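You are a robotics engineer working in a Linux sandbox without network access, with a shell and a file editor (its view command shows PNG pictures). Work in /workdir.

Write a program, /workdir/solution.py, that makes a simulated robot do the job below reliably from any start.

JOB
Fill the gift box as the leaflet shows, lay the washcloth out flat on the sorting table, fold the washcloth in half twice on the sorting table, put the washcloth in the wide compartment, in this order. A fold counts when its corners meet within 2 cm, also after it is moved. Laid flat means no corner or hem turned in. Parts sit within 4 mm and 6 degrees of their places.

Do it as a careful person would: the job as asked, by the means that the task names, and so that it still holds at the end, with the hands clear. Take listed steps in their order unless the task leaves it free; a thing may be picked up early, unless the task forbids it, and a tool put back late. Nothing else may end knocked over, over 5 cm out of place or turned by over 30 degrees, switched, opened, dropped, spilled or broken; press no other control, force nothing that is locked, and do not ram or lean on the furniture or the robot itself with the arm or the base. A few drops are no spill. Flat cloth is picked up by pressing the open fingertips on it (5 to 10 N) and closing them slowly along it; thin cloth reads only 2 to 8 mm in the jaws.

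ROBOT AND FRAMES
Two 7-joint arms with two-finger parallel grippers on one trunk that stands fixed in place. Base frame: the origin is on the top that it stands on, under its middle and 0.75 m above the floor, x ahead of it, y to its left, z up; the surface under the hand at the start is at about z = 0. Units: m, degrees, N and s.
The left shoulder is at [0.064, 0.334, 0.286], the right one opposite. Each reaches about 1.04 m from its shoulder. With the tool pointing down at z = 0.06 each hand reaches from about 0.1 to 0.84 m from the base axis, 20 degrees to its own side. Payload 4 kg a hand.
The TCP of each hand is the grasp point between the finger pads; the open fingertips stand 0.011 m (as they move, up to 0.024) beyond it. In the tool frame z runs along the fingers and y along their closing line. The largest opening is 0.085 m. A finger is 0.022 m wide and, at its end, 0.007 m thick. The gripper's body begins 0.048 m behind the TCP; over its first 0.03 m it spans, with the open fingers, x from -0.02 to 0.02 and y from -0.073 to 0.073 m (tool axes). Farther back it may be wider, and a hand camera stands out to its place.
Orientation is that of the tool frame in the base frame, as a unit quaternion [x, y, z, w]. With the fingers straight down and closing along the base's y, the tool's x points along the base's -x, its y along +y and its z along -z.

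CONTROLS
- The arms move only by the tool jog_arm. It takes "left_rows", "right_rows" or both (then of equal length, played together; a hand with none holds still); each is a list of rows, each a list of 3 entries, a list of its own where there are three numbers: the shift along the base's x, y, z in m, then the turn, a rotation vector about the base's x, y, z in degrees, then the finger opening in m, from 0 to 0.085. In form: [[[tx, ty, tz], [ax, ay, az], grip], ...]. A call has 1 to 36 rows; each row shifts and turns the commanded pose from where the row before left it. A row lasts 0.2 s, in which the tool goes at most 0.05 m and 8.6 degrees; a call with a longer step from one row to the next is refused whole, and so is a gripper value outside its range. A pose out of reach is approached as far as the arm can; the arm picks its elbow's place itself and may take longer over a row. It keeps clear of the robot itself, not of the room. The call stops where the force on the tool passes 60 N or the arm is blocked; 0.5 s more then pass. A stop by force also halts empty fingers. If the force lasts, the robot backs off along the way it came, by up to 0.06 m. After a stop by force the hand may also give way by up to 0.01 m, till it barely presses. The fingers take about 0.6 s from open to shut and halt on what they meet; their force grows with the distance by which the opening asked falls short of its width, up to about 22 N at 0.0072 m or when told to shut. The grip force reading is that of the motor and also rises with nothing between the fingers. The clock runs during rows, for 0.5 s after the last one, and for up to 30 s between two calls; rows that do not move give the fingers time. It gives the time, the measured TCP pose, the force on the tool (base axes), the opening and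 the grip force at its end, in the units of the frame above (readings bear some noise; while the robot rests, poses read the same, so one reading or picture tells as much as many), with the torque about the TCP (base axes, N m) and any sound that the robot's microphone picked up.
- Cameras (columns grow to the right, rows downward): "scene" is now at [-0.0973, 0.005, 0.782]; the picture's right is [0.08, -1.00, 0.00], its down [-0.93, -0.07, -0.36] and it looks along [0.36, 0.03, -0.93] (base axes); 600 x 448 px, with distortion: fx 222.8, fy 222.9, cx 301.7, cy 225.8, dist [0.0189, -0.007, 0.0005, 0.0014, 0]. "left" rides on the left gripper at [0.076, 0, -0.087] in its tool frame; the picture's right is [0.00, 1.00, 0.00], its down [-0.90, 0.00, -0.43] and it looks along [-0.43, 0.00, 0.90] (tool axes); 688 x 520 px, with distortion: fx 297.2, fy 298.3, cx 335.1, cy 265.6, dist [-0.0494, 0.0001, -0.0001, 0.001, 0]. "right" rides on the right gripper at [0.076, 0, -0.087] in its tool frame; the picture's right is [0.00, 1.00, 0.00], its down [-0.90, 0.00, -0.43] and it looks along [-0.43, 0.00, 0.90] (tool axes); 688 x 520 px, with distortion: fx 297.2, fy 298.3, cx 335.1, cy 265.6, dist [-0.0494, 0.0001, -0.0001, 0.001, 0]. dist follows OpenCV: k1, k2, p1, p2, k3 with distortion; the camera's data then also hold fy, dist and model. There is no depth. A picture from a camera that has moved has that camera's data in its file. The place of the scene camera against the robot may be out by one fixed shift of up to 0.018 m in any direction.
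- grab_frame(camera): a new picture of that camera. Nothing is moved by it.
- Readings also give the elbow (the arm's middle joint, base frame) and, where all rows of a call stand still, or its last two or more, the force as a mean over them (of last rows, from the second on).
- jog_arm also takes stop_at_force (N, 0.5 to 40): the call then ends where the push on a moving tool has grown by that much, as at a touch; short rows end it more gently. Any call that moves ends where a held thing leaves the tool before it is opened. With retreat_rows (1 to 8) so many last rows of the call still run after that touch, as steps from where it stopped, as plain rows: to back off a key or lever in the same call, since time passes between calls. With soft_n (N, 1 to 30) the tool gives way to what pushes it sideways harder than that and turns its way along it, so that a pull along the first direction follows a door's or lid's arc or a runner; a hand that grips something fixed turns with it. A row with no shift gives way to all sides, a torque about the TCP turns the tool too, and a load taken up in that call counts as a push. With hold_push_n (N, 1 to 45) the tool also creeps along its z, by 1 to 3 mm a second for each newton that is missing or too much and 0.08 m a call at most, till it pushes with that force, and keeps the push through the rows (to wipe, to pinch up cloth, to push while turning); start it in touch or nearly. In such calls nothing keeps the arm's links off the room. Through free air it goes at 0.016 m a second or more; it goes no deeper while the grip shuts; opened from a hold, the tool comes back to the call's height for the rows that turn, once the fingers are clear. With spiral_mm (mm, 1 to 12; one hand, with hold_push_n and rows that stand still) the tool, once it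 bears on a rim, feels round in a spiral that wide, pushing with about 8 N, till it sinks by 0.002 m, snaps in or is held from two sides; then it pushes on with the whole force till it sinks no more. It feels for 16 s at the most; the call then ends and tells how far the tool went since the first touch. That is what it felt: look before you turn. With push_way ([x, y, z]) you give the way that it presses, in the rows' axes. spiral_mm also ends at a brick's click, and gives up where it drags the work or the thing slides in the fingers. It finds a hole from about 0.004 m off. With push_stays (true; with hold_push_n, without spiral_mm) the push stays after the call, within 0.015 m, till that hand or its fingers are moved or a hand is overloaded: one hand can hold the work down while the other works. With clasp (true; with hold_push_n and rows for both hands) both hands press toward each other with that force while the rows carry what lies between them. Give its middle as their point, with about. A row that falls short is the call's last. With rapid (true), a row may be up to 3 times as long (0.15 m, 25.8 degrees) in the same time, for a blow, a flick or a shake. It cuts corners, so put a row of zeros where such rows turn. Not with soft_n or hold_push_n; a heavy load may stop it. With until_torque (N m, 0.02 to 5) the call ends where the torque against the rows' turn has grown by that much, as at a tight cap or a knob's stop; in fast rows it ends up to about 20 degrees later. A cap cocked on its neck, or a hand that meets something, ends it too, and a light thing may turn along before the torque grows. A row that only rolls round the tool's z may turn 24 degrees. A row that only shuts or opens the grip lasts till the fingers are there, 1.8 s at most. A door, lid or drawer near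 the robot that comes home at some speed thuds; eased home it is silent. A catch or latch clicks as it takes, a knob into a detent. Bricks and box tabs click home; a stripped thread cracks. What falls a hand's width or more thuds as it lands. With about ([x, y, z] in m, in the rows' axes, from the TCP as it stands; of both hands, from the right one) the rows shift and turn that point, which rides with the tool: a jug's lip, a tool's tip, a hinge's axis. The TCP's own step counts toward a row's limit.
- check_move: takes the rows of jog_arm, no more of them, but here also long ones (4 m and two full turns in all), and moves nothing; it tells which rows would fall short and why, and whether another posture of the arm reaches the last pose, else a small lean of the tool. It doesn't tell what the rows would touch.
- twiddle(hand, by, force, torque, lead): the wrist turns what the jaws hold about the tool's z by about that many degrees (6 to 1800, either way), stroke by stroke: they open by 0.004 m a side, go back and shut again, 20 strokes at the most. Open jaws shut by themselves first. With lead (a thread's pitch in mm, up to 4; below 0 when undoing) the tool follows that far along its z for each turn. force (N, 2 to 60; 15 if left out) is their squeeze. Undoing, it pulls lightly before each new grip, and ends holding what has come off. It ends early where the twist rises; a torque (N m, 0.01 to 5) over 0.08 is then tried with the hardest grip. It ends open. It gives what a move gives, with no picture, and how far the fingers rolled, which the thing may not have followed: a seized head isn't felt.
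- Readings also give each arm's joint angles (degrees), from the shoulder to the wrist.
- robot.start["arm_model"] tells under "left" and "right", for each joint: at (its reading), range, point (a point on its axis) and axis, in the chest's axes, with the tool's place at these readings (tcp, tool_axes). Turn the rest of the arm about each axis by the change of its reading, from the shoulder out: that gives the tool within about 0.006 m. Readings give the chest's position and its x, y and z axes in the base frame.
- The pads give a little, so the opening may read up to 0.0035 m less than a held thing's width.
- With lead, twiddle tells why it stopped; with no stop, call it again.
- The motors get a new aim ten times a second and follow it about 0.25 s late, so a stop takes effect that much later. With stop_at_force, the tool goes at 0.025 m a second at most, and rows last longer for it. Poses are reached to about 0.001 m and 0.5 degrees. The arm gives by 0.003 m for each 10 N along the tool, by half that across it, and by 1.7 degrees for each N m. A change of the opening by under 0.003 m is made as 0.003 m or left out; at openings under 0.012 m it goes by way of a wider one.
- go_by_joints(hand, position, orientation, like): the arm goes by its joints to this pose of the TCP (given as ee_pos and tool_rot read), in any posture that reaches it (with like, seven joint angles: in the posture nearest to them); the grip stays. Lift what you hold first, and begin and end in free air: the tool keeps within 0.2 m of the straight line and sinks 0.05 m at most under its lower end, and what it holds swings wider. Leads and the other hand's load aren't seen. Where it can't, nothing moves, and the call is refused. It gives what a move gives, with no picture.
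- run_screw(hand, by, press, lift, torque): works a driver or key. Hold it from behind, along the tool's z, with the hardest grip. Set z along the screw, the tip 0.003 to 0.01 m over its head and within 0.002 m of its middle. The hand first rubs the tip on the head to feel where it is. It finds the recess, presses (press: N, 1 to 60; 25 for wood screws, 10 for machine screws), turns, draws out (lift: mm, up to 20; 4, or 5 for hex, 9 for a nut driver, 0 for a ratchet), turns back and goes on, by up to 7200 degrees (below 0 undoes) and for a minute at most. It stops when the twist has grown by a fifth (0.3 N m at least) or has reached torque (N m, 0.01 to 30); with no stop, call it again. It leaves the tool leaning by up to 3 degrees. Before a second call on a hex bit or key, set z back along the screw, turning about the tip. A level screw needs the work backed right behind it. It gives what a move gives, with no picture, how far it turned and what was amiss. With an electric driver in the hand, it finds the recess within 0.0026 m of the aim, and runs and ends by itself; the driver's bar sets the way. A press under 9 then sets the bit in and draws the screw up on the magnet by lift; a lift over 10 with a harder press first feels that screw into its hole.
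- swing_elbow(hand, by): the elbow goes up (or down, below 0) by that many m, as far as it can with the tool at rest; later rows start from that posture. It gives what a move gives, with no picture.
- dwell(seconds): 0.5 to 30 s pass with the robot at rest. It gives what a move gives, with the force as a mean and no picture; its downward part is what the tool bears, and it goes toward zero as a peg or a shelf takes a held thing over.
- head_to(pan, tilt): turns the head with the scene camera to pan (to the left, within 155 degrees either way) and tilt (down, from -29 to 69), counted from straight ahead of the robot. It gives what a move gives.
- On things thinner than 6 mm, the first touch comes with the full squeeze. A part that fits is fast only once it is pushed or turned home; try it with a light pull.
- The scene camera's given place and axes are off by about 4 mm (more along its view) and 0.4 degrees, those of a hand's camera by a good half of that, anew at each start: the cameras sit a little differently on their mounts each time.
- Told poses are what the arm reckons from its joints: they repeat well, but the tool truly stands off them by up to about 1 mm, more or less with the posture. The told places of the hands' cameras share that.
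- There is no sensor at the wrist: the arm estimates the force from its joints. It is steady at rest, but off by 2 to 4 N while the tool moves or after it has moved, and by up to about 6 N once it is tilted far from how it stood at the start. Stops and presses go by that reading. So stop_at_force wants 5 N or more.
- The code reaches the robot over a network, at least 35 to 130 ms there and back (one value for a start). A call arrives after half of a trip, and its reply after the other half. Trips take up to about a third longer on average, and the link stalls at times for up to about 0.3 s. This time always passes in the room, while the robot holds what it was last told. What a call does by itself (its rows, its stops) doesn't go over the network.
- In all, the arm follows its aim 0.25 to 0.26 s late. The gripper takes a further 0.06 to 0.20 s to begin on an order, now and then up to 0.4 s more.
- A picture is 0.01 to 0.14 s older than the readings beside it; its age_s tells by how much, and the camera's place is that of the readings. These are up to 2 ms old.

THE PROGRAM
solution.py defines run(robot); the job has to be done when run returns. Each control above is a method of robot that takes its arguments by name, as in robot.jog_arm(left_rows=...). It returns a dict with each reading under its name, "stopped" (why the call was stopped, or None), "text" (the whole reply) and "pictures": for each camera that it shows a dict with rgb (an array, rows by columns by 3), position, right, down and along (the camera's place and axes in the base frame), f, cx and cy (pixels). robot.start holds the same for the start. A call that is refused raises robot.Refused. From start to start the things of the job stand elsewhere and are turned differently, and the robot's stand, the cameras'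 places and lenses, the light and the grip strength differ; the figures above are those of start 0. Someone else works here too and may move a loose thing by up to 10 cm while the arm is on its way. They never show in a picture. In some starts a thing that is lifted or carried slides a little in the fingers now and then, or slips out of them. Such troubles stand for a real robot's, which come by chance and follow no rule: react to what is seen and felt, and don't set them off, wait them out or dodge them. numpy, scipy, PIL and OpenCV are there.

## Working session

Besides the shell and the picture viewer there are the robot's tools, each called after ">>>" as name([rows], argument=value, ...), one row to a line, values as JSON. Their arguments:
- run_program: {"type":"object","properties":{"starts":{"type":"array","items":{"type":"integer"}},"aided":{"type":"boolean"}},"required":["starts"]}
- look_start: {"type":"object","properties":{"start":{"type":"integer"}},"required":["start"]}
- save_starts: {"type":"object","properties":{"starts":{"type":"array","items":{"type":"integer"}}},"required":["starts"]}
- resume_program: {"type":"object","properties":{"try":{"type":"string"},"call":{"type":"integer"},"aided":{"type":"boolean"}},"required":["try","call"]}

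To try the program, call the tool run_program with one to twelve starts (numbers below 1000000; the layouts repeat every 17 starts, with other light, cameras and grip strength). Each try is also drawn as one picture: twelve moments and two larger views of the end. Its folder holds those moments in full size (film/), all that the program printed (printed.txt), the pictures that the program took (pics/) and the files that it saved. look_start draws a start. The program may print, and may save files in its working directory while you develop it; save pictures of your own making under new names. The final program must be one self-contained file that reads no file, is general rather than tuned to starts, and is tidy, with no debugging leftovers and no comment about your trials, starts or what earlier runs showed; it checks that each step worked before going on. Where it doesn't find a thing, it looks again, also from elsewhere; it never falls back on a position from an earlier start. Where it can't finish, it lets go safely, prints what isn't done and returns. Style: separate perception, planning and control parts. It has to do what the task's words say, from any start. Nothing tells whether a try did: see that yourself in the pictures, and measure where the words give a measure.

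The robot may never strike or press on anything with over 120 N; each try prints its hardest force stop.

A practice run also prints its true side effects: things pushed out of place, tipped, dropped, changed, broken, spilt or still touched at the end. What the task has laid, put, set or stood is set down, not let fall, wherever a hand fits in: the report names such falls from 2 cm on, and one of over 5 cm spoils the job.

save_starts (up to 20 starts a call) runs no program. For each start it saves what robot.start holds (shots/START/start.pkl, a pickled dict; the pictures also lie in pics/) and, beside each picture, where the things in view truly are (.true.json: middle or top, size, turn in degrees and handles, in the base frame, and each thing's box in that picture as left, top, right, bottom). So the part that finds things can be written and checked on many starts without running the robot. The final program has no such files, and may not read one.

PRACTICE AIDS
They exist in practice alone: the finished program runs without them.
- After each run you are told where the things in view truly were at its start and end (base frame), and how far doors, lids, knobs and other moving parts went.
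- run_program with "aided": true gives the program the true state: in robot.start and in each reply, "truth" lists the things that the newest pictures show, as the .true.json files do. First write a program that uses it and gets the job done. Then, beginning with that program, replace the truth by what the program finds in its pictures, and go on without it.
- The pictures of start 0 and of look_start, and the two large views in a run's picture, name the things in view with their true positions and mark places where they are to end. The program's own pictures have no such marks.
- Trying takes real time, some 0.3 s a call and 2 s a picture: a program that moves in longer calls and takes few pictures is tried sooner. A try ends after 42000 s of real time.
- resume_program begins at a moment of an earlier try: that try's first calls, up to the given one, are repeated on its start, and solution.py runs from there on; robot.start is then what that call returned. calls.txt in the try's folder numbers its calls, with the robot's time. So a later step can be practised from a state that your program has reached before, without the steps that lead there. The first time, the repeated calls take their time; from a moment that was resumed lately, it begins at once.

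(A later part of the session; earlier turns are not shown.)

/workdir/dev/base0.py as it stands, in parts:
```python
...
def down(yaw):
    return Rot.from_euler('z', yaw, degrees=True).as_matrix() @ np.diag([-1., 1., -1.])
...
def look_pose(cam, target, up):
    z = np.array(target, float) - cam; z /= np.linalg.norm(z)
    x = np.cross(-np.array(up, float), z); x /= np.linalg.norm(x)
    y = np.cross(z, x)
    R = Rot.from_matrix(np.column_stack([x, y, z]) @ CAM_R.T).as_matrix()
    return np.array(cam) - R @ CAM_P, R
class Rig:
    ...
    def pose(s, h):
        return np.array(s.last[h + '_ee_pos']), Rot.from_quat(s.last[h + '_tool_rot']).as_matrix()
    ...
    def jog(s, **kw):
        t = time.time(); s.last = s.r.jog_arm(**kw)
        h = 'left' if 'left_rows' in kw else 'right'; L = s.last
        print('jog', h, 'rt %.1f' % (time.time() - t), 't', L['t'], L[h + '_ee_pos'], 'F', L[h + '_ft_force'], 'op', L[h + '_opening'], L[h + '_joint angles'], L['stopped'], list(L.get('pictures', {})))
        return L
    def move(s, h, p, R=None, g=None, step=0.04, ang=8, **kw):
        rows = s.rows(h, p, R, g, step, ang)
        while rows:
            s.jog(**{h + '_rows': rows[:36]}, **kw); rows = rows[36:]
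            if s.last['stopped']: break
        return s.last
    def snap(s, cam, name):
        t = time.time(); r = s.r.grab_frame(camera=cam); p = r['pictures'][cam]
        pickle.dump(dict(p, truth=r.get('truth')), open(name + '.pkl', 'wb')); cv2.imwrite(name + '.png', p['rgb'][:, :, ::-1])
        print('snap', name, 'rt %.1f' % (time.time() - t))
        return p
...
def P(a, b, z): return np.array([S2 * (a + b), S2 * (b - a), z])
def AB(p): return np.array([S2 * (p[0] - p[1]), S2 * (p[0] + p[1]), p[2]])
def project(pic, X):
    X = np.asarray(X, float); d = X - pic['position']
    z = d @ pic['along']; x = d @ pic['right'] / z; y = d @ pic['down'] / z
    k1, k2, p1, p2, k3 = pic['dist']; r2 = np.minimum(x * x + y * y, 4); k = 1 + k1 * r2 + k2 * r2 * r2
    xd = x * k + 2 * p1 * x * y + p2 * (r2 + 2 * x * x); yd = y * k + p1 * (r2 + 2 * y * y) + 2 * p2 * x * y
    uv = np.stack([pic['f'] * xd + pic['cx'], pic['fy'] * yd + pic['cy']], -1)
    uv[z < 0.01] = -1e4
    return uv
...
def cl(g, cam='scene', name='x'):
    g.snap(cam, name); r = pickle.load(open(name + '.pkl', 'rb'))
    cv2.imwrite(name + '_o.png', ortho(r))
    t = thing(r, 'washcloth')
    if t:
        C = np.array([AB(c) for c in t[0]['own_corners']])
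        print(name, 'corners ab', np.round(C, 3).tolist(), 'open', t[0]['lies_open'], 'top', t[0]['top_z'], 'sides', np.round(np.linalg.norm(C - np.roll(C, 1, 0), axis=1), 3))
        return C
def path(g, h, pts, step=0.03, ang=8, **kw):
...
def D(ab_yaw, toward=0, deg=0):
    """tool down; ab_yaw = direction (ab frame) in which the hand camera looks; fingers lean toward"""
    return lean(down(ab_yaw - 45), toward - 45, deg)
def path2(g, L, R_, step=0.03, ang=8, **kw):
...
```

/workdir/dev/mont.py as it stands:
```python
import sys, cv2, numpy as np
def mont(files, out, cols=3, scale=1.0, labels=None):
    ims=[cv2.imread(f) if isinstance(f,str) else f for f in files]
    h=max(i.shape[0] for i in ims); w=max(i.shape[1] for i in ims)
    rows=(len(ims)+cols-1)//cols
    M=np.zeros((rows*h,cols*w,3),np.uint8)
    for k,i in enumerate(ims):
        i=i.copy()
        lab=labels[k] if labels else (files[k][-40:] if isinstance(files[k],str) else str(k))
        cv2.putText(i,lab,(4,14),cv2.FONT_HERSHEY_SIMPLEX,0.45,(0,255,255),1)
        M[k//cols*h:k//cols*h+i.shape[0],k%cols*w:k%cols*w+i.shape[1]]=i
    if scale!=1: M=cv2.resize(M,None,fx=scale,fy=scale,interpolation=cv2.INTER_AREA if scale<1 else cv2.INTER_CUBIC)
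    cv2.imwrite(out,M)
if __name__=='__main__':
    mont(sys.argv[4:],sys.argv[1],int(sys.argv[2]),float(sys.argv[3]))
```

View /workdir/tmp/a.png

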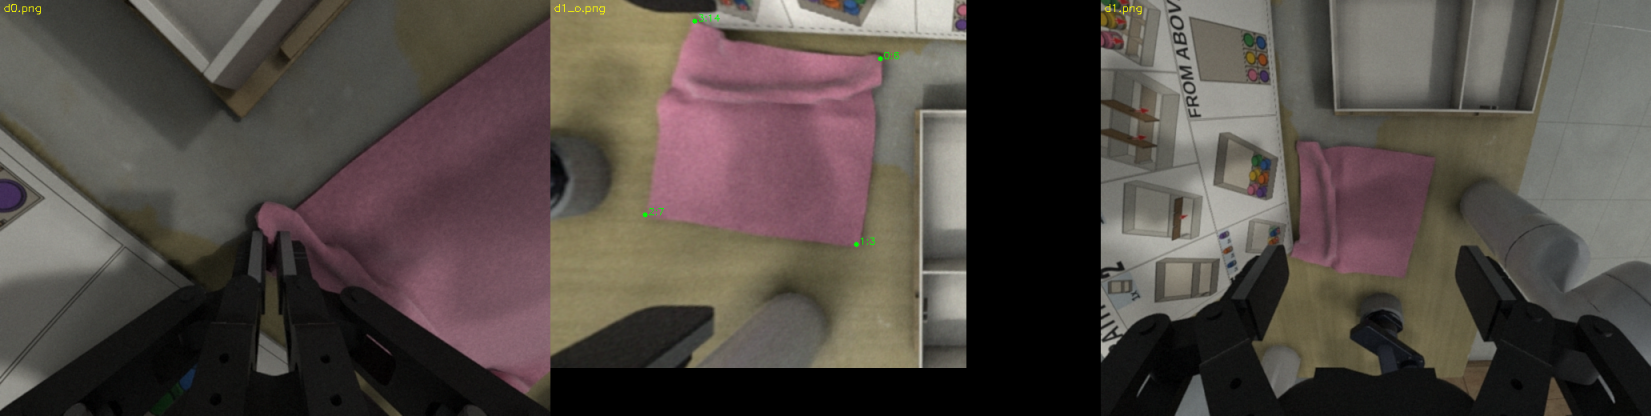

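```bash
cd /workdir; cat > tmp/t.py <<'E'
exec(open('/workdir/dev/base0.py').read())
import json
ims=[]
for s in range(17):
    t=json.load(open(f'/workdir/shots/{s}/pics/000_scene.true.json'))['things']
    g=lambda n:[x for x in t if x['name']==n][0]
    lf=g('gift leaflet'); c=AB(lf['centre'])[:2]; a=np.radians(lf['yaw']+45); u=np.array([np.cos(a),np.sin(a)]); v=np.array([-u[1],u[0]])
    A=c-0.21*u-0.0965*v; B=c+0.21*u-0.0965*v
    w=AB(g('wide compartment')['top'])
    cl_=g('washcloth')
    print(s,'foot',np.round(A,3),np.round(B,3),'gap to base %.3f'%((A-np.array([0.276,-0.191]))@v-0.046),'box a %.3f b %.3f'%(w[0]-0.089,w[1]+0.089),'cloth',np.round(AB(cl_['centre'])[:2],2), [np.round(AB(k),2).tolist() for k in cl_['own_corners']])
E
python3 tmp/t.py
```

```text
0 foot [0.121 0.108] [0.535 0.18 ] gap to base 0.275 box a 0.439 b 0.078 cloth [ 0.17 -0.05] [[0.22, -0.05, 0.0], [0.12, -0.0, 0.0], [0.14, -0.11, 0.03], [0.25, -0.12, 0.0]]
1 foot [0.172 0.187] [0.591 0.165] gap to base 0.326 box a 0.439 b 0.078 cloth [ 0.21 -0.  ] [[0.26, -0.01, 0.0], [0.16, 0.06, 0.0], [0.07, -0.02, 0.01], [0.29, -0.08, 0.0]]
2 foot [0.096 0.192] [0.502 0.083] gap to base 0.277 box a 0.439 b 0.027 cloth [ 0.14 -0.06] [[0.19, -0.06, 0.0], [0.09, -0.01, 0.01], [0.12, -0.11, 0.04], [0.22, -0.13, 0.0]]
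3 foot [0.142 0.185] [0.557 0.119] gap to base 0.304 box a 0.389 b 0.028 cloth [ 0.1  -0.15] [[0.15, -0.15, 0.0], [0.05, -0.11, 0.0], [0.07, -0.21, 0.03], [0.18, -0.22, 0.0]]
4 foot [0.089 0.198] [0.496 0.097] gap to base 0.286 box a 0.389 b 0.028 cloth [ 0.12 -0.11] [[0.17, -0.1, 0.0], [0.06, -0.06, 0.01], [0.09, -0.17, 0.03], [0.21, -0.16, 0.0]]
5 foot [0.123 0.114] [0.525 0.236] gap to base 0.290 box a 0.439 b 0.078 cloth [0.19 0.02] [[0.24, 0.02, 0.0], [0.15, 0.09, 0.0], [0.14, -0.02, 0.03], [0.25, -0.07, 0.0]]
6 foot [0.158 0.122] [0.575 0.173] gap to base 0.279 box a 0.439 b 0.078 cloth [ 0.22 -0.03] [[0.27, -0.04, 0.0], [0.17, 0.02, 0.01], [0.18, -0.09, 0.03], [0.3, -0.11, 0.0]]
7 foot [0.216 0.163] [0.627 0.25 ] gap to base 0.313 box a 0.439 b 0.078 cloth [ 0.19 -0.04] [[0.24, -0.04, 0.0], [0.13, -0.0, 0.01], [0.16, -0.11, 0.03], [0.28, -0.1, 0.0]]
8 foot [0.139 0.113] [0.551 0.193] gap to base 0.278 box a 0.439 b 0.078 cloth [ 0.13 -0.08] [[0.17, -0.07, 0.0], [0.06, -0.03, 0.01], [0.1, -0.14, 0.03], [0.21, -0.13, 0.0]]
9 foot [0.087 0.157] [0.506 0.127] gap to base 0.288 box a 0.439 b 0.078 cloth [0.19 0.02] [[0.24, 0.01, 0.0], [0.15, 0.09, 0.0], [0.05, 0.03, 0.02], [0.24, -0.08, 0.0]]
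10 foot [0.139 0.205] [0.548 0.11 ] gap to base 0.309 box a 0.439 b 0.078 cloth [0.17 0.02] [[0.21, 0.02, 0.0], [0.11, 0.07, 0.01], [0.12, -0.04, 0.03], [0.24, -0.06, 0.0]]
11 foot [0.092 0.151] [0.511 0.181] gap to base 0.308 box a 0.439 b 0.078 cloth [ 0.16 -0.  ] [[0.21, -0.0, 0.0], [0.1, 0.04, 0.01], [0.13, -0.07, 0.03], [0.24, -0.07, 0.0]]
12 foot [0.093 0.183] [0.508 0.124] gap to base 0.298 box a 0.439 b 0.078 cloth [ 0.19 -0.01] [[0.23, -0.02, 0.0], [0.14, 0.05, 0.01], [0.22, -0.01, 0.06], [0.23, -0.11, 0.0]]
13 foot [0.09  0.136] [0.508 0.18 ] gap to base 0.299 box a 0.439 b 0.078 cloth [ 0.15 -0.07] [[0.2, -0.07, 0.0], [0.09, -0.03, 0.0], [0.02, -0.12, 0.01], [0.23, -0.14, 0.0]]
14 foot [0.169 0.183] [0.581 0.103] gap to base 0.301 box a 0.439 b 0.078 cloth [ 0.19 -0.02] [[0.24, -0.03, 0.0], [0.14, 0.04, 0.01], [0.14, -0.08, 0.04], [0.26, -0.1, 0.0]]
15 foot [0.168 0.179] [0.588 0.179] gap to base 0.324 box a 0.439 b 0.078 cloth [ 0.17 -0.06] [[0.21, -0.06, 0.0], [0.11, -0.01, 0.01], [0.12, -0.12, 0.03], [0.24, -0.13, 0.0]]
16 foot [0.09  0.213] [0.499 0.118] gap to base 0.305 box a 0.439 b 0.078 cloth [ 0.19 -0.01] [[0.24, -0.02, 0.0], [0.15, 0.05, 0.0], [0.14, -0.05, 0.03], [0.25, -0.11, 0.0]]
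```

```bash
cd /workdir; cat dev/base0.py > solution.py; cat >> solution.py <<'E'
def run(robot):
    g = Rig(robot)
    path(g, 'left', [([0.36, 0.05, 0.38], down(0))])
    path(g, 'left', [([0.22, -0.08, 0.32], down(0))])
    path(g, 'right', [([0.4, -0.45, 0.32], down(90))], step=0.045)
    p, R = look_pose(np.array([0.22+0.21, -0.08-0.3, 0.42]), [0.22, -0.08, 0.33], [0, 0, 1])
    g.last = robot.go_by_joints(hand='right', position=list(p), orientation=list(Rot.from_matrix(R).as_quat()))
    for k, (yaw, op) in enumerate([(35, 0.085), (35, 0.04), (35, 0.0), (125, 0.0)]):
        path(g, 'left', [([0.22, -0.08, 0.32], down(yaw), op), ([0.22, -0.08, 0.32],)])
        g.snap('right', 'h%d' % k); print(g.pose('left'))
        g.snap('left', 'f%d' % k)
E
```

```text
(no output)
```

>>> run_program(starts=[7], aided=true)

```text
start 7: the program crashed; ended at 8 s after 4 calls; force stops 0; side effects: none; picture: runs/009_start7/film.png
truly, at the start (base frame, m): long strip middle [0.566, -0.481, 0.028], turned -45.0 degrees; short strip middle [0.495, -0.551, 0.028], turned -45.0 degrees; short strip middle [0.531, -0.516, 0.028], turned -45.0 degrees; pink jar middle [0.453, -0.597, 0.04], turned -7.0 degrees; yellow jar middle [0.448, -0.744, 0.04], turned 92.0 degrees; green jar middle [0.4, -0.544, 0.04], turned -32.0 degrees; purple jar middle [0.347, -0.598, 0.04], turned -107.0 degrees; orange jar middle [0.52, -0.681, 0.04], turned 13.0 degrees; blue jar middle [0.4, -0.651, 0.04], turned -82.0 degrees; washcloth middle [0.102, -0.163, 0.021], its own corners [[0.138, -0.197, 0.003], [0.088, -0.089, 0.007], [0.032, -0.189, 0.031], [0.129, -0.264, 0.003]], 28% lying open; sorting table top [0.362, -0.189, 0.0], turned -45.0 degrees; wide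 compartment top [0.365, -0.381, 0.01], turned -45.0 degrees; gift leaflet middle [0.497, -0.071, 0.133], turned -33.0 degrees; gift board middle [0.407, -0.498, 0.01], turned -45.0 degrees; gift box middle [0.328, -0.419, 0.031], turned -45.0 degrees; teal t-shirt middle [0.607, -0.788, 0.037], its own corners (two of the hem, then the upper outer ends) [[0.662, -0.845, 0.002], [0.603, -0.801, 0.001], [0.638, -0.688, 0.001], [0.586, -0.885, 0.001]], the middle of its top edge [0.557, -0.72, 0.005], 19% lying open
truly, at the end (base frame, m): long strip middle [0.566, -0.481, 0.028], turned -45.0 degrees; short strip middle [0.495, -0.551, 0.028], turned -45.0 degrees; short strip middle [0.531, -0.516, 0.028], turned -45.0 degrees; pink jar middle [0.453, -0.597, 0.04], turned -7.0 degrees; yellow jar middle [0.448, -0.744, 0.04], turned 92.0 degrees; green jar middle [0.4, -0.544, 0.04], turned -32.0 degrees; purple jar middle [0.347, -0.598, 0.04], turned -107.0 degrees; orange jar middle [0.52, -0.681, 0.04], turned 13.0 degrees; blue jar middle [0.4, -0.651, 0.04], turned -82.0 degrees; washcloth middle [0.102, -0.163, 0.021], its own corners [[0.138, -0.197, 0.003], [0.088, -0.089, 0.007], [0.032, -0.189, 0.031], [0.129, -0.264, 0.003]], 28% lying open; sorting table top [0.362, -0.189, 0.0], turned -45.0 degrees; wide compartment top [0.365, -0.381, 0.01], turned -45.0 degrees; gift box middle [0.328, -0.419, 0.031], turned -45.0 degrees; gift board middle [0.407, -0.498, 0.01], turned -45.0 degrees; gift leaflet middle [0.497, -0.071, 0.133], turned -33.0 degrees
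jog left rt 1.5 t 2.2 [0.3596, 0.05, 0.3803] F [0.8, 0.4, 0.4] op 0.0853 [38.7, 13.3, -5.7, 77.9, 1.4, 88.7, 135.7] None []
jog left rt 1.3 t 4.4 [0.2203, -0.0804, 0.3195] F [0.6, 0.8, 0.7] op 0.0853 [60.6, 18.8, -11.3, 81.8, 3.8, 79.9, 107.9] None []
jog right rt 1.8 t 7.4 [0.3995, -0.4495, 0.3206] F [-0.3, -0.4, 0.7] op 0.0853 [-25.4, 7.5, -6.8, 96.0, 1.0, 76.4, -71.3] None []
Traceback (most recent call last):
  File "solution.py", line 131, in run
    g.last = robot.go_by_joints(hand='right', position=list(p), orientation=list(Rot.from_matrix(R).as_quat()))
             ~~~~~~~~~~~~~~~~~~^^^^^^^^^^^^^^^^^^^^^^^^^^^^^^^^^^^^^^^^^^^^^^^^^^^^^^^^^^^^^^^^^^^^^^^^^^^^^^^^
Refused: it found no way there; nothing moved
```

```bash
cd /workdir; cat dev/base0.py > solution.py; cat >> solution.py <<'E'
def run(robot):
    g = Rig(robot)
    path(g, 'left', [([0.40, 0.05, 0.38], down(0))])
    path(g, 'right', [([0.35, -0.4, 0.3], down(0)), ([0.35, -0.3, 0.35], down(90))], step=0.045)
    p, R = look_pose(np.array([0.33, -0.33, 0.42]), [0.0, 0.0, 0.25], [0, 0, 1])
    g.last = robot.go_by_joints(hand='right', position=list(p), orientation=list(Rot.from_matrix(R).as_quat()))
    g.snap('right', 'm')
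    q = [0.13, -0.1, 0.32]
    path(g, 'left', [([0.25, 0.02, 0.35],), (q, down(45))])
    for k, (yaw, op) in enumerate([(45, 0.085), (45, 0.04), (45, 0.0), (135, 0.0)]):
        path(g, 'left', [(q, down(yaw), op), (q,), (q,)])
        g.snap('right', 'h%d' % k); pickle.dump(g.pose('left'), open('p%d.pkl' % k, 'wb'))
        g.snap('left', 'f%d' % k)
E
```

```text
(no output)
```

>>> run_program(starts=[7], aided=true)

```text
start 7: the program ran to its end; ended at 29 s after 17 calls; force stops 0; side effects: none; picture: runs/010_start7/film.png
truly, at the start (base frame, m): long strip middle [0.566, -0.481, 0.028], turned -45.0 degrees; short strip middle [0.495, -0.551, 0.028], turned -45.0 degrees; short strip middle [0.531, -0.516, 0.028], turned -45.0 degrees; pink jar middle [0.453, -0.597, 0.04], turned -7.0 degrees; yellow jar middle [0.448, -0.744, 0.04], turned 92.0 degrees; green jar middle [0.4, -0.544, 0.04], turned -32.0 degrees; purple jar middle [0.347, -0.598, 0.04], turned -107.0 degrees; orange jar middle [0.52, -0.681, 0.04], turned 13.0 degrees; blue jar middle [0.4, -0.651, 0.04], turned -82.0 degrees; washcloth middle [0.102, -0.163, 0.021], its own corners [[0.138, -0.197, 0.003], [0.088, -0.089, 0.007], [0.032, -0.189, 0.031], [0.129, -0.264, 0.003]], 28% lying open; sorting table top [0.362, -0.189, 0.0], turned -45.0 degrees; wide compartment top [0.365, -0.381, 0.01], turned -45.0 degrees; gift leaflet middle [0.497, -0.071, 0.133], turned -33.0 degrees; gift board middle [0.407, -0.498, 0.01], turned -45.0 degrees; gift box middle [0.328, -0.419, 0.031], turned -45.0 degrees; teal t-shirt middle [0.607, -0.788, 0.037], its own corners (two of the hem, then the upper outer ends) [[0.662, -0.845, 0.002], [0.603, -0.801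, 0.001], [0.638, -0.688, 0.001], [0.586, -0.885, 0.001]], the middle of its top edge [0.557, -0.72, 0.005], 19% lying open
truly, at the end (base frame, m): long strip middle [0.566, -0.481, 0.028], turned -45.0 degrees; pink jar middle [0.453, -0.597, 0.04], turned -7.0 degrees; yellow jar middle [0.448, -0.744, 0.04], turned 92.0 degrees; green jar middle [0.4, -0.544, 0.04], turned -32.0 degrees; purple jar middle [0.347, -0.598, 0.04], turned -107.0 degrees; orange jar middle [0.52, -0.681, 0.04], turned 13.0 degrees; blue jar middle [0.4, -0.651, 0.04], turned -82.0 degrees; washcloth middle [0.102, -0.163, 0.021], its own corners [[0.138, -0.197, 0.003], [0.088, -0.089, 0.007], [0.032, -0.189, 0.031], [0.129, -0.264, 0.003]], 28% lying open; sorting table top [0.362, -0.189, 0.0], turned -45.0 degrees; wide compartment top [0.365, -0.381, 0.01], turned -45.0 degrees; gift box middle [0.328, -0.419, 0.031], turned -45.0 degrees; gift leaflet middle [0.497, -0.071, 0.133], turned -33.0 degrees; gift board middle [0.407, -0.498, 0.01], turned -45.0 degrees
jog left rt 1.3 t 2.0 [0.3995, 0.0497, 0.3808] F [0.7, -0.1, 0.7] op 0.0853 [36.3, 17.4, -4.5, 72.2, 1.4, 90.3, 139.3] None []
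jog right rt 2.6 t 6.3 [0.3499, -0.3006, 0.3505] F [-0.9, 0.0, -0.1] op 0.0853 [-0.5, -2.8, -5.9, 101.1, -0.1, 81.3, -95.0] None []
snap m rt 0.9
jog left rt 2.0 t 20.9 [0.1299, -0.1, 0.3199] F [-0.1, 0.7, -0.7] op 0.0853 [81.1, 17.7, 0.5, 82.8, 0.1, 79.8, 54.4] None []
jog left rt 0.8 t 22.1 [0.1304, -0.0997, 0.32] F [-0.2, 0.9, -0.5] op 0.0853 [80.6, 17.3, 0.5, 83.3, -0.5, 79.1, 55.0] None []
snap h0 rt 0.7
snap f0 rt 0.6
jog left rt 0.8 t 23.7 [0.1299, -0.0999, 0.3198] F [-0.7, -0.6, -0.9] op 0.04 [81.0, 17.3, 0.4, 83.4, -0.1, 79.1, 54.5] None []
snap h1 rt 0.7
snap f1 rt 0.6
jog left rt 0.9 t 25.3 [0.1299, -0.1, 0.3197] F [-0.4, -1.2, -0.7] op 0.0 [81.0, 17.7, 0.4, 82.9, 0.0, 79.7, 54.5] None []
snap h2 rt 0.7
snap f2 rt 0.7
jog left rt 2.9 t 29.0 [0.1302, -0.1002, 0.3204] F [0.1, 0.0, 0.2] op 0.0 [91.6, 17.4, 15.4, 83.6, -4.7, 79.4, -31.1] None []
snap h3 rt 0.8
snap f3 rt 0.7
```

```bash
cd /workdir/runs/010_start7; cat > ../../tmp/t.py <<'E'
exec(open('/workdir/dev/base0.py').read())
ims=[]
for k in range(4):
    pic=pickle.load(open('h%d.pkl'%k,'rb')); p,R=pickle.load(open('p%d.pkl'%k,'rb'))
    ax=R[:,1] if k<3 else R[:,0]
    s,z=np.meshgrid(np.arange(-0.11,0.11,0.0005),np.arange(-0.27,0.04,0.0005))
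    X=p+s[...,None]*ax+z[...,None]*R[:,2]
    uv=project(pic,X).astype(np.float32)
    im=cv2.remap(pic['rgb'][:,:,::-1],uv[...,0],uv[...,1],cv2.INTER_CUBIC); im=(255*(im/255.)**0.55).astype(np.uint8)
    for i in range(-10,11,2): cv2.line(im,(220+i*20,0),(220+i*20,620),(0,255,255) if i==0 else (0,140,0),1)
    for j in range(-26,4,2): cv2.line(im,(0,540+j*20),(440,540+j*20),(0,255,255) if j==0 else (0,140,0),1); cv2.putText(im,str(j),(0,540+j*20),0,0.4,(0,0,255))
    ims.append(im)
cv2.imwrite('/workdir/tmp/a.png',np.hstack(ims))
E
python3 ../../tmp/t.py
```

```text
(no output)
```

View /workdir/tmp/a.png

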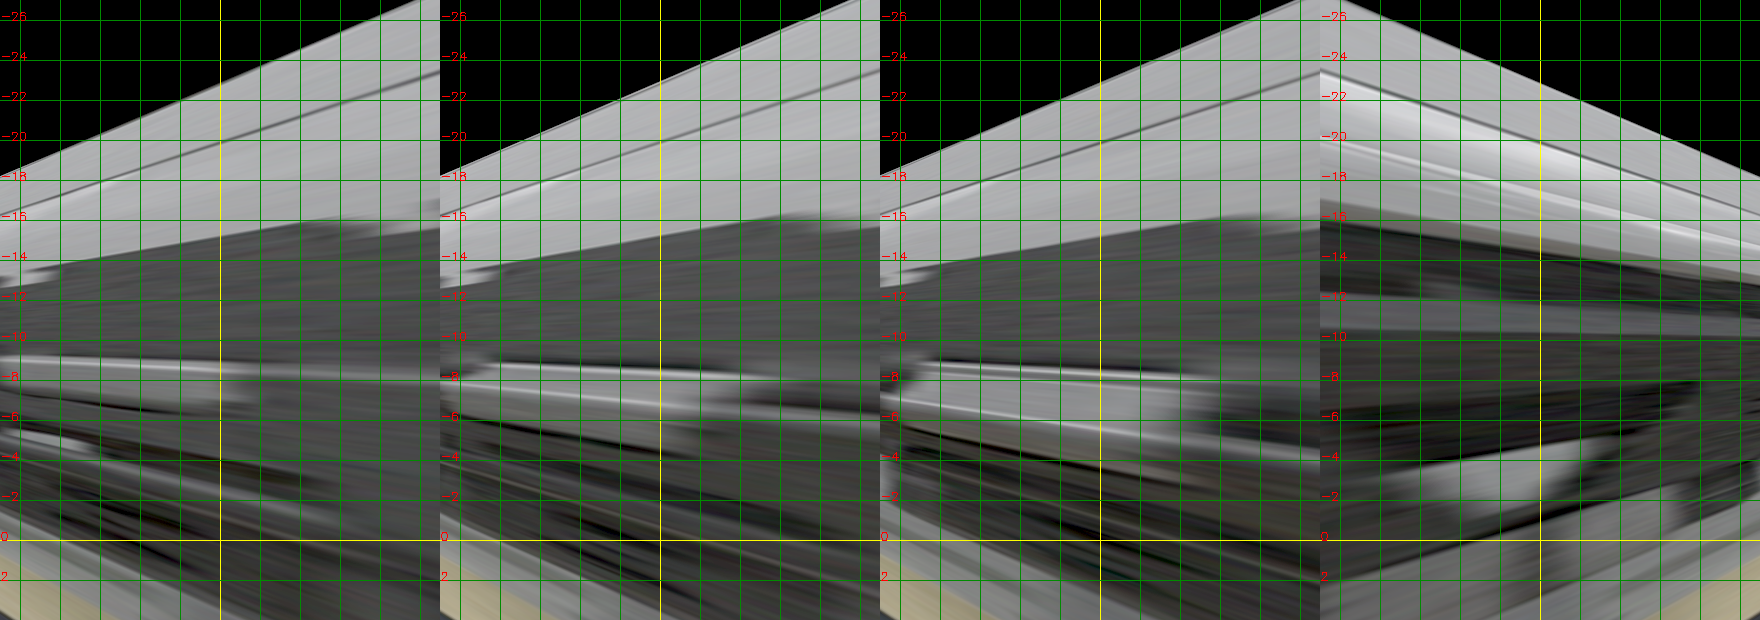

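```bash
cd /workdir/runs/010_start7; sed -i 's/ax=R\[:,1\] if k<3 else R\[:,0\]/ax=R[:,0] if k<3 else R[:,1]/; s/for k in range(4):/for k in (0,2,3):/' ../../tmp/t.py; python3 ../../tmp/t.py
```

```text
(no output)
```

View /workdir/tmp/a.png

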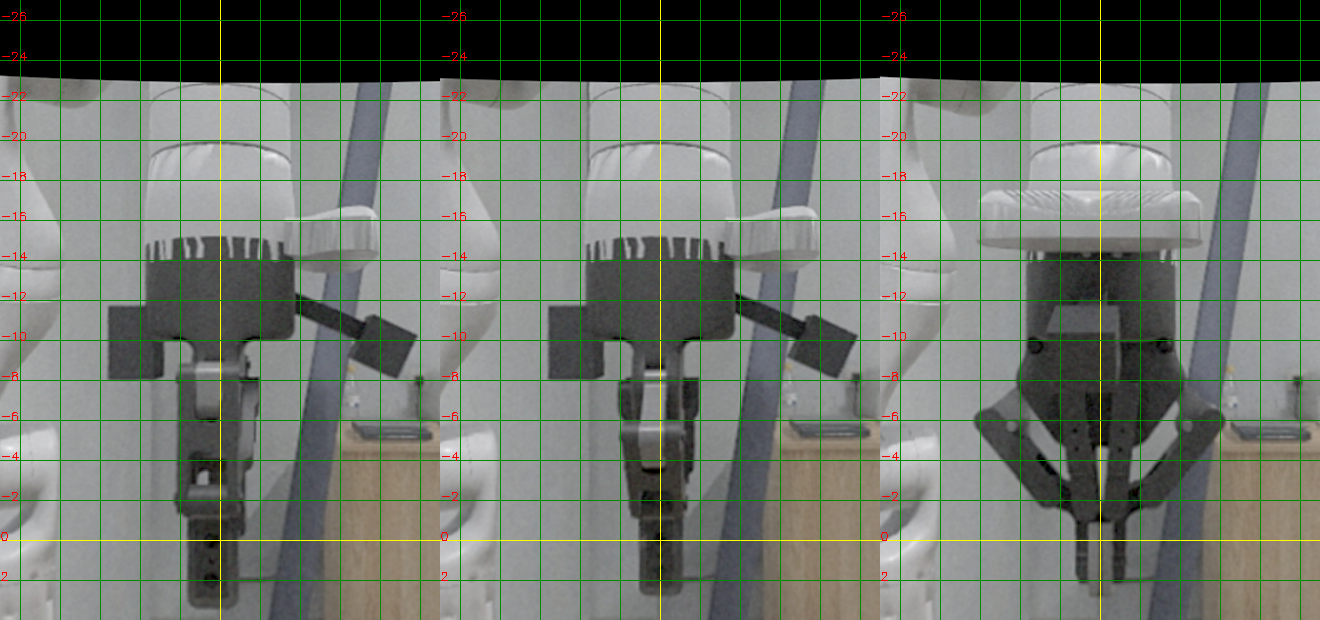

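```bash
cd /workdir; cat dev/base0.py > solution.py; cat >> solution.py <<'E'
def run(robot):
    g = Rig(robot); g.g['left'] = 0; g.g['right'] = 0
    aL, aR = 0.19, 0.385
    tr = [(0.16, 0.32, 0), (0.17, 0.27, 0), (0.03, 0.15, 10), (-0.105, 0.034, 28)]
    path2(g, [(P(aL, b, z), D(45, -45, t * .5)) for b, z, t in tr], [(P(aR, b, z), D(135, -100, t)) for b, z, t in tr], step=0.025)
    cl(g, 'right', 'd0'); cl(g, 'left', 'd0l')
    path2(g, [(None, None, 0.03), (None,), (P(aL, -0.09, 0.12),)], [(None, None, 0.03), (None,), (P(aR, -0.08, 0.12),)])
    path2(g, [(P(0.1, 0.1, 0.35), D(45), 0.085)], [([0.29, -0.25, 0.33], down(135), 0.085)], step=0.045)
    cl(g, 'right', 'd1')
E
```

```text
(no output)
```

>>> resume_program(try="007_start1", call=31, aided=true)

```text
start 1: the program ran to its end; ended at 66 s after 6 calls; force stops 0; side effects: none; picture: runs/011_start1/film.png
truly, at the start (base frame, m): long strip middle [0.566, -0.481, 0.028], turned -45.0 degrees; short strip middle [0.495, -0.552, 0.028], turned -45.0 degrees; short strip middle [0.53, -0.516, 0.028], turned -45.0 degrees; pink jar middle [0.453, -0.598, 0.04], turned -7.0 degrees; yellow jar middle [0.435, -0.718, 0.04], turned 44.0 degrees; green jar middle [0.4, -0.544, 0.04], turned -32.0 degrees; purple jar middle [0.346, -0.598, 0.04], turned -107.0 degrees; orange jar middle [0.539, -0.651, 0.04], turned -29.0 degrees; blue jar middle [0.4, -0.651, 0.04], turned -82.0 degrees; washcloth middle [0.146, -0.148, 0.02], its own corners [[0.178, -0.186, 0.003], [0.156, -0.073, 0.005], [0.041, -0.063, 0.007], [0.149, -0.263, 0.003]], 34% lying open; sorting table top [0.362, -0.189, 0.0], turned -45.0 degrees; wide compartment top [0.365, -0.381, 0.01], turned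 -45.0 degrees; gift leaflet middle [0.466, -0.081, 0.133], turned -48.0 degrees; gift board middle [0.407, -0.499, 0.01], turned -45.0 degrees; gift box middle [0.327, -0.419, 0.031], turned -45.0 degrees; teal t-shirt middle [0.606, -0.788, 0.037], its own corners (two of the hem, then the upper outer ends) [[0.662, -0.845, 0.002], [0.602, -0.801, 0.001], [0.638, -0.688, 0.001], [0.586, -0.885, 0.001]], the middle of its top edge [0.556, -0.72, 0.005], 19% lying open
truly, at the end (base frame, m): long strip middle [0.566, -0.481, 0.028], turned -45.0 degrees; short strip middle [0.495, -0.552, 0.028], turned -45.0 degrees; pink jar middle [0.453, -0.598, 0.04], turned -7.0 degrees; yellow jar middle [0.435, -0.718, 0.04], turned 44.0 degrees; green jar middle [0.4, -0.544, 0.04], turned -32.0 degrees; purple jar middle [0.346, -0.598, 0.04], turned -107.0 degrees; orange jar middle [0.539, -0.651, 0.04], turned -29.0 degrees; blue jar middle [0.4, -0.651, 0.04], turned -82.0 degrees; washcloth middle [0.163, -0.213, 0.005], its own corners [[0.217, -0.359, 0.015], [0.337, -0.197, 0.011], [0.141, -0.066, 0.003], [0.077, -0.147, 0.009]], 79% lying open; sorting table top [0.362, -0.189, 0.0], turned -45.0 degrees; wide compartment top [0.365, -0.381, 0.01], turned -45.0 degrees; gift leaflet middle [0.466, -0.081, 0.133], turned -48.0 degrees; gift box middle [0.327, -0.419, 0.031], turned -45.0 degrees; gift board middle [0.407, -0.499, 0.01], turned -45.0 degrees
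jog left rt 28.4 t 59.5 [0.0601, -0.2081, 0.038] F [1.7, 0.8, 6.1] op 0.0074 [86.1, 42.9, -5.6, 101.8, 9.7, 22.5, 81.5] None []
   right [0.1989, -0.3465, 0.0341] [-1.6, 2.6, -0.1] 0.0055 [5.6, 37.6, -11.9, 140.9, 30.8, 32.4, -137.4]
snap d0 rt 1.5
d0 corners ab [[0.385, -0.115, 0.011], [0.378, 0.096, 0.011], [0.146, 0.053, 0.003], [0.206, -0.122, 0.008]] open 0.77 top 0.032 sides [0.178 0.211 0.235 0.185]
snap d0l rt 1.6
d0l corners ab [[0.385, -0.115, 0.011], [0.378, 0.096, 0.011], [0.146, 0.053, 0.003], [0.207, -0.122, 0.008]] open 0.77 top 0.032 sides [0.178 0.211 0.235 0.186]
jog left rt 14.4 t 63.5 [0.0686, -0.1961, 0.1146] F [-0.1, -0.3, -0.5] op 0.03 [81.8, 34.1, -9.9, 100.8, 9.1, 32.7, 83.8] None []
   right [0.2162, -0.3292, 0.1204] [-0.7, -0.4, -1.8] 0.0304 [1.5, 22.4, -19.8, 133.3, 17.6, 53.9, -125.6]
jog left rt 1.9 t 65.6 [0.1413, -0.0004, 0.3501] F [-1.7, -0.7, 0.2] op 0.085 [64.8, 4.0, -11.8, 94.5, 0.7, 81.0, 103.3] None []
   right [0.2898, -0.2504, 0.329] [0.2, -0.1, -1.3] 0.085 [-5.3, -9.1, -20.2, 110.0, -2.7, 78.4, -59.1]
snap d1 rt 0.7
d1 corners ab [[0.407, -0.1, 0.015], [0.378, 0.099, 0.011], [0.146, 0.053, 0.003], [0.158, -0.049, 0.009]] open 0.79 top 0.022 sides [0.254 0.202 0.236 0.103]
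```

```bash
cd /workdir/runs/011_start1; python3 ../../dev/mont.py ../../tmp/a.png 3 0.8 d0.png d0l.png d1_o.png
```

```text
(no output)
```

View /workdir/tmp/a.png

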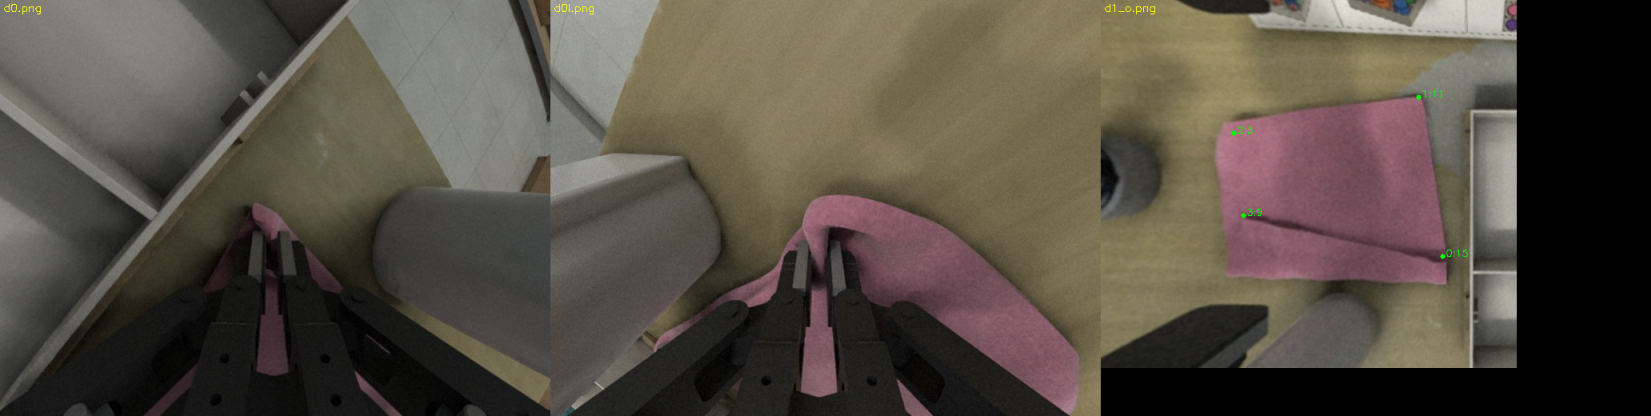

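```bash
cd /workdir; cat >> dev/base0.py <<'E'
def pinch2(g, h, p, R, op=0.035, n=4):
    back = -R[:, 2]
    path(g, h, [(p + back * 0.09, R, op), (p + back * 0.034,)], step=0.045)
    g.move(h, p + back * 0.015, stop_at_force=5)
    rows = [[[0, 0, 0.0004], [0,0,0], float(o)] for o in np.linspace(op, 0, n + 1)[1:]]
    g.jog(**{h + '_rows': rows}); g.g[h] = 0
def U(deg): return P(np.cos(np.radians(deg)), np.sin(np.radians(deg)), 0)
Z = np.array([0, 0, 1.])
E
cat dev/base0.py > solution.py; cat >> solution.py <<'E'
def run(robot):
    g = Rig(robot)
    path(g, 'right', [(P(0.55, -0.05, 0.3), D(180))], step=0.045)
    m = P(0.2305, -0.0675, 0); out = -98
    p = m - U(out) * 0.010
    R = D(out + 90)
    pinch2(g, 'left', p, R); cl(g, 'left', 'e0')
    q = p + U(out) * 0.05
    path(g, 'left', [(p + Z * 0.035,), (q + Z * 0.035,), (q + Z * 0.028,)], step=0.015); cl(g, 'left', 'e1')
    path(g, 'left', [(q + Z * 0.028, None, 0.035), (q + Z * 0.028,), (q + Z * 0.1,), (P(0.12, 0.05, 0.35), D(45))], step=0.04)
    path(g, 'right', [([0.29, -0.25, 0.33], down(135))], step=0.045)
    cl(g, 'right', 'e2')
E
```

```text
(no output)
```

>>> resume_program(try="008_start1", call=36, aided=true)

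```text
start 1: the program ran to its end; ended at 79 s after 10 calls; force stops 0; side effects: face cloth is still touched; picture: runs/012_start1/film.png
truly, at the start (base frame, m): long strip middle [0.566, -0.481, 0.028], turned -45.0 degrees; short strip middle [0.495, -0.552, 0.028], turned -45.0 degrees; short strip middle [0.53, -0.516, 0.028], turned -45.0 degrees; pink jar middle [0.453, -0.598, 0.04], turned -7.0 degrees; yellow jar middle [0.435, -0.718, 0.04], turned 44.0 degrees; green jar middle [0.4, -0.544, 0.04], turned -32.0 degrees; purple jar middle [0.346, -0.598, 0.04], turned -107.0 degrees; orange jar middle [0.539, -0.651, 0.04], turned -29.0 degrees; blue jar middle [0.4, -0.651, 0.04], turned -82.0 degrees; washcloth middle [0.146, -0.148, 0.02], its own corners [[0.178, -0.186, 0.003], [0.156, -0.073, 0.005], [0.041, -0.063, 0.007], [0.149, -0.263, 0.003]], 34% lying open; sorting table top [0.362, -0.189, 0.0], turned -45.0 degrees; wide compartment top [0.365, -0.381, 0.01], turned -45.0 degrees; gift leaflet middle [0.466, -0.081, 0.133], turned -48.0 degrees; gift board middle [0.407, -0.499, 0.01], turned -45.0 degrees; gift box middle [0.327, -0.419, 0.031], turned -45.0 degrees; teal t-shirt middle [0.606, -0.788, 0.037], its own corners (two of the hem, then the upper outer ends) [[0.662, -0.845, 0.002], [0.602, -0.801, 0.001], [0.638, -0.688, 0.001], [0.586, -0.885, 0.001]], the middle of its top edge [0.556, -0.72, 0.005], 19% lying open
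truly, at the end (base frame, m): long strip middle [0.566, -0.481, 0.028], turned -45.0 degrees; short strip middle [0.495, -0.552, 0.028], turned -45.0 degrees; pink jar middle [0.453, -0.598, 0.04], turned -7.0 degrees; yellow jar middle [0.435, -0.718, 0.04], turned 44.0 degrees; green jar middle [0.4, -0.544, 0.04], turned -32.0 degrees; purple jar middle [0.346, -0.598, 0.04], turned -107.0 degrees; orange jar middle [0.539, -0.651, 0.04], turned -29.0 degrees; blue jar middle [0.4, -0.651, 0.04], turned -82.0 degrees; washcloth middle [0.175, -0.168, 0.004], its own corners [[0.356, -0.195, 0.003], [0.141, -0.349, 0.003], [-0.009, -0.141, 0.007], [0.209, 0.014, 0.005]], 97% lying open; sorting table top [0.362, -0.189, 0.0], turned -45.0 degrees; wide compartment top [0.365, -0.381, 0.01], turned -45.0 degrees; gift box middle [0.327, -0.419, 0.031], turned -45.0 degrees; gift leaflet middle [0.466, -0.081, 0.133], turned -48.0 degrees; gift board middle [0.407, -0.499, 0.01], turned -45.0 degrees
jog right rt 1.4 t 66.7 [0.3536, -0.4236, 0.2997] F [0.8, 1.3, -1.2] op 0.085 [-18.8, 1.4, -1.1, 106.6, 0.2, 72.1, -27.6] None []
jog left rt 1.7 t 69.3 [0.1237, -0.2053, 0.034] F [-0.2, -0.7, 0.4] op 0.0351 [69.5, 51.6, -24.4, 85.2, 25.9, 48.9, 130.0] None []
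jog left rt 2.5 t 70.7 [0.1232, -0.2044, 0.0262] F [-0.4, 0.1, 3.3] op 0.0351 [69.7, 52.3, -24.2, 85.5, 26.4, 48.1, 129.4] stopped in row 1 (left hand): the force on the tool changed by as much as was asked; the commanded pose now lies on the row's line, as far along as the tool got []
jog left rt 5.6 t 73.1 [0.1238, -0.2048, 0.028] F [-0.4, 0.6, 2.0] op 0.0039 [69.4, 52.3, -24.4, 85.4, 26.2, 48.4, 129.8] None []
snap e0 rt 0.9
e0 corners ab [[0.392, 0.145, 0.004], [0.356, -0.098, 0.003], [0.101, -0.063, 0.008], [0.161, 0.193, 0.015]] open 0.89 top 0.024 sides [0.237 0.245 0.258 0.263]
jog left rt 7.6 t 75.1 [0.0832, -0.2339, 0.0279] F [-1.5, 0.7, 1.8] op 0.0039 [74.5, 54.8, -24.7, 79.1, 25.9, 52.0, 126.9] None []
snap e1 rt 1.2
e1 corners ab [[0.39, 0.114, 0.003], [0.346, -0.147, 0.003], [0.092, -0.106, 0.007], [0.138, 0.158, 0.005]] open 0.97 top 0.015 sides [0.256 0.264 0.258 0.268]
jog left rt 4.8 t 76.9 [0.0839, -0.2346, 0.0286] F [-1.1, -0.1, 0.5] op 0.0351 [74.5, 54.8, -24.7, 78.9, 25.9, 52.1, 127.0] None []
['left hand out of reach, approached as far as the arm can: row 3 (row 3: the arm would meet the other arm; short by 0.034 m and 0.0 degrees)']
jog right rt 4.8 t 79.3 [0.2912, -0.251, 0.3299] F [0.8, 0.7, -1.3] op 0.085 [-16.3, -9.4, -28.4, 109.4, -4.6, 78.9, -55.6] None []
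snap e2 rt 0.8
e2 corners ab [[0.39, 0.114, 0.003], [0.346, -0.147, 0.003], [0.093, -0.106, 0.007], [0.138, 0.158, 0.005]] open 0.97 top 0.015 sides [0.256 0.264 0.256 0.267]
```

```bash
cd /workdir/runs/012_start1; python3 ../../dev/mont.py ../../tmp/a.png 3 0.7 e0.png e1.png e2_o.png
```

```text
(no output)
```

View /workdir/tmp/a.png

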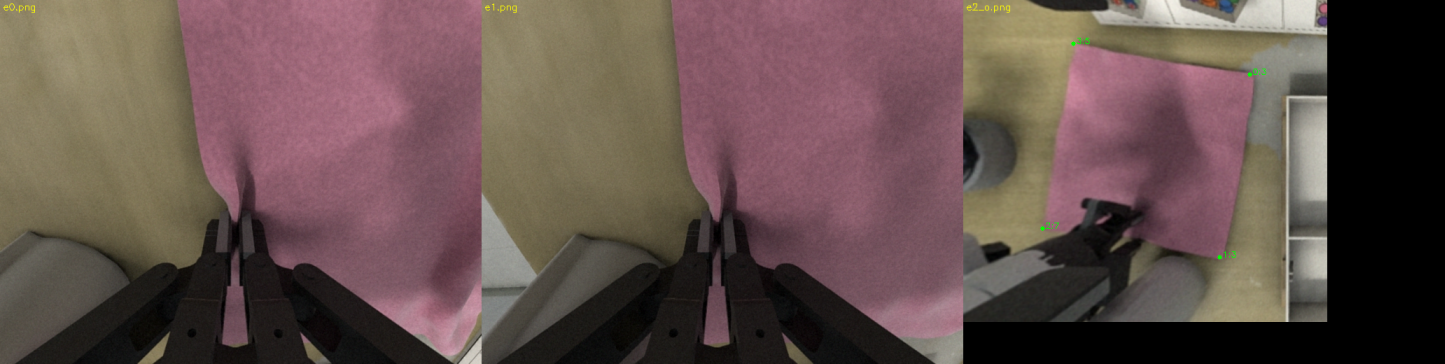

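```bash
cd /workdir; cat dev/base0.py > solution.py; cat >> solution.py <<'E'
def run(robot):
    g = Rig(robot)
    path(g, 'right', [(P(0.6, -0.1, 0.3), D(180))], step=0.045)
    path(g, 'left', [(P(0.2, -0.05, 0.08),), (P(0.25, 0.0, 0.15), D(80))], step=0.045)
    m = P(0.368, -0.0165, 0); e = P(0.1155, 0.026, 0); out = -9.6
    p = m - U(out) * 0.010
    R = D(out + 90)
    pinch2(g, 'left', p, R); cl(g, 'left', 'e0')
    q = e + U(out) * 0.022
    pts = [(p + (q - p) * s + Z * z,) for s, z in [(0.02, 0.045), (0.2, 0.09), (0.5, 0.135), (0.8, 0.09), (1, 0.04), (1, 0.034)]]
    path(g, 'left', pts, step=0.025); cl(g, 'left', 'e1')
    path(g, 'left', [(q + Z * 0.034, None, 0.035), (q + Z * 0.034,)]); cl(g, 'left', 'e2')
    path(g, 'left', [(q + Z * 0.1,), (P(0.12, 0.05, 0.35), D(45))], step=0.04)
    path(g, 'right', [([0.29, -0.25, 0.33], down(135))], step=0.045)
    cl(g, 'right', 'e3')
E
```

```text
(no output)
```

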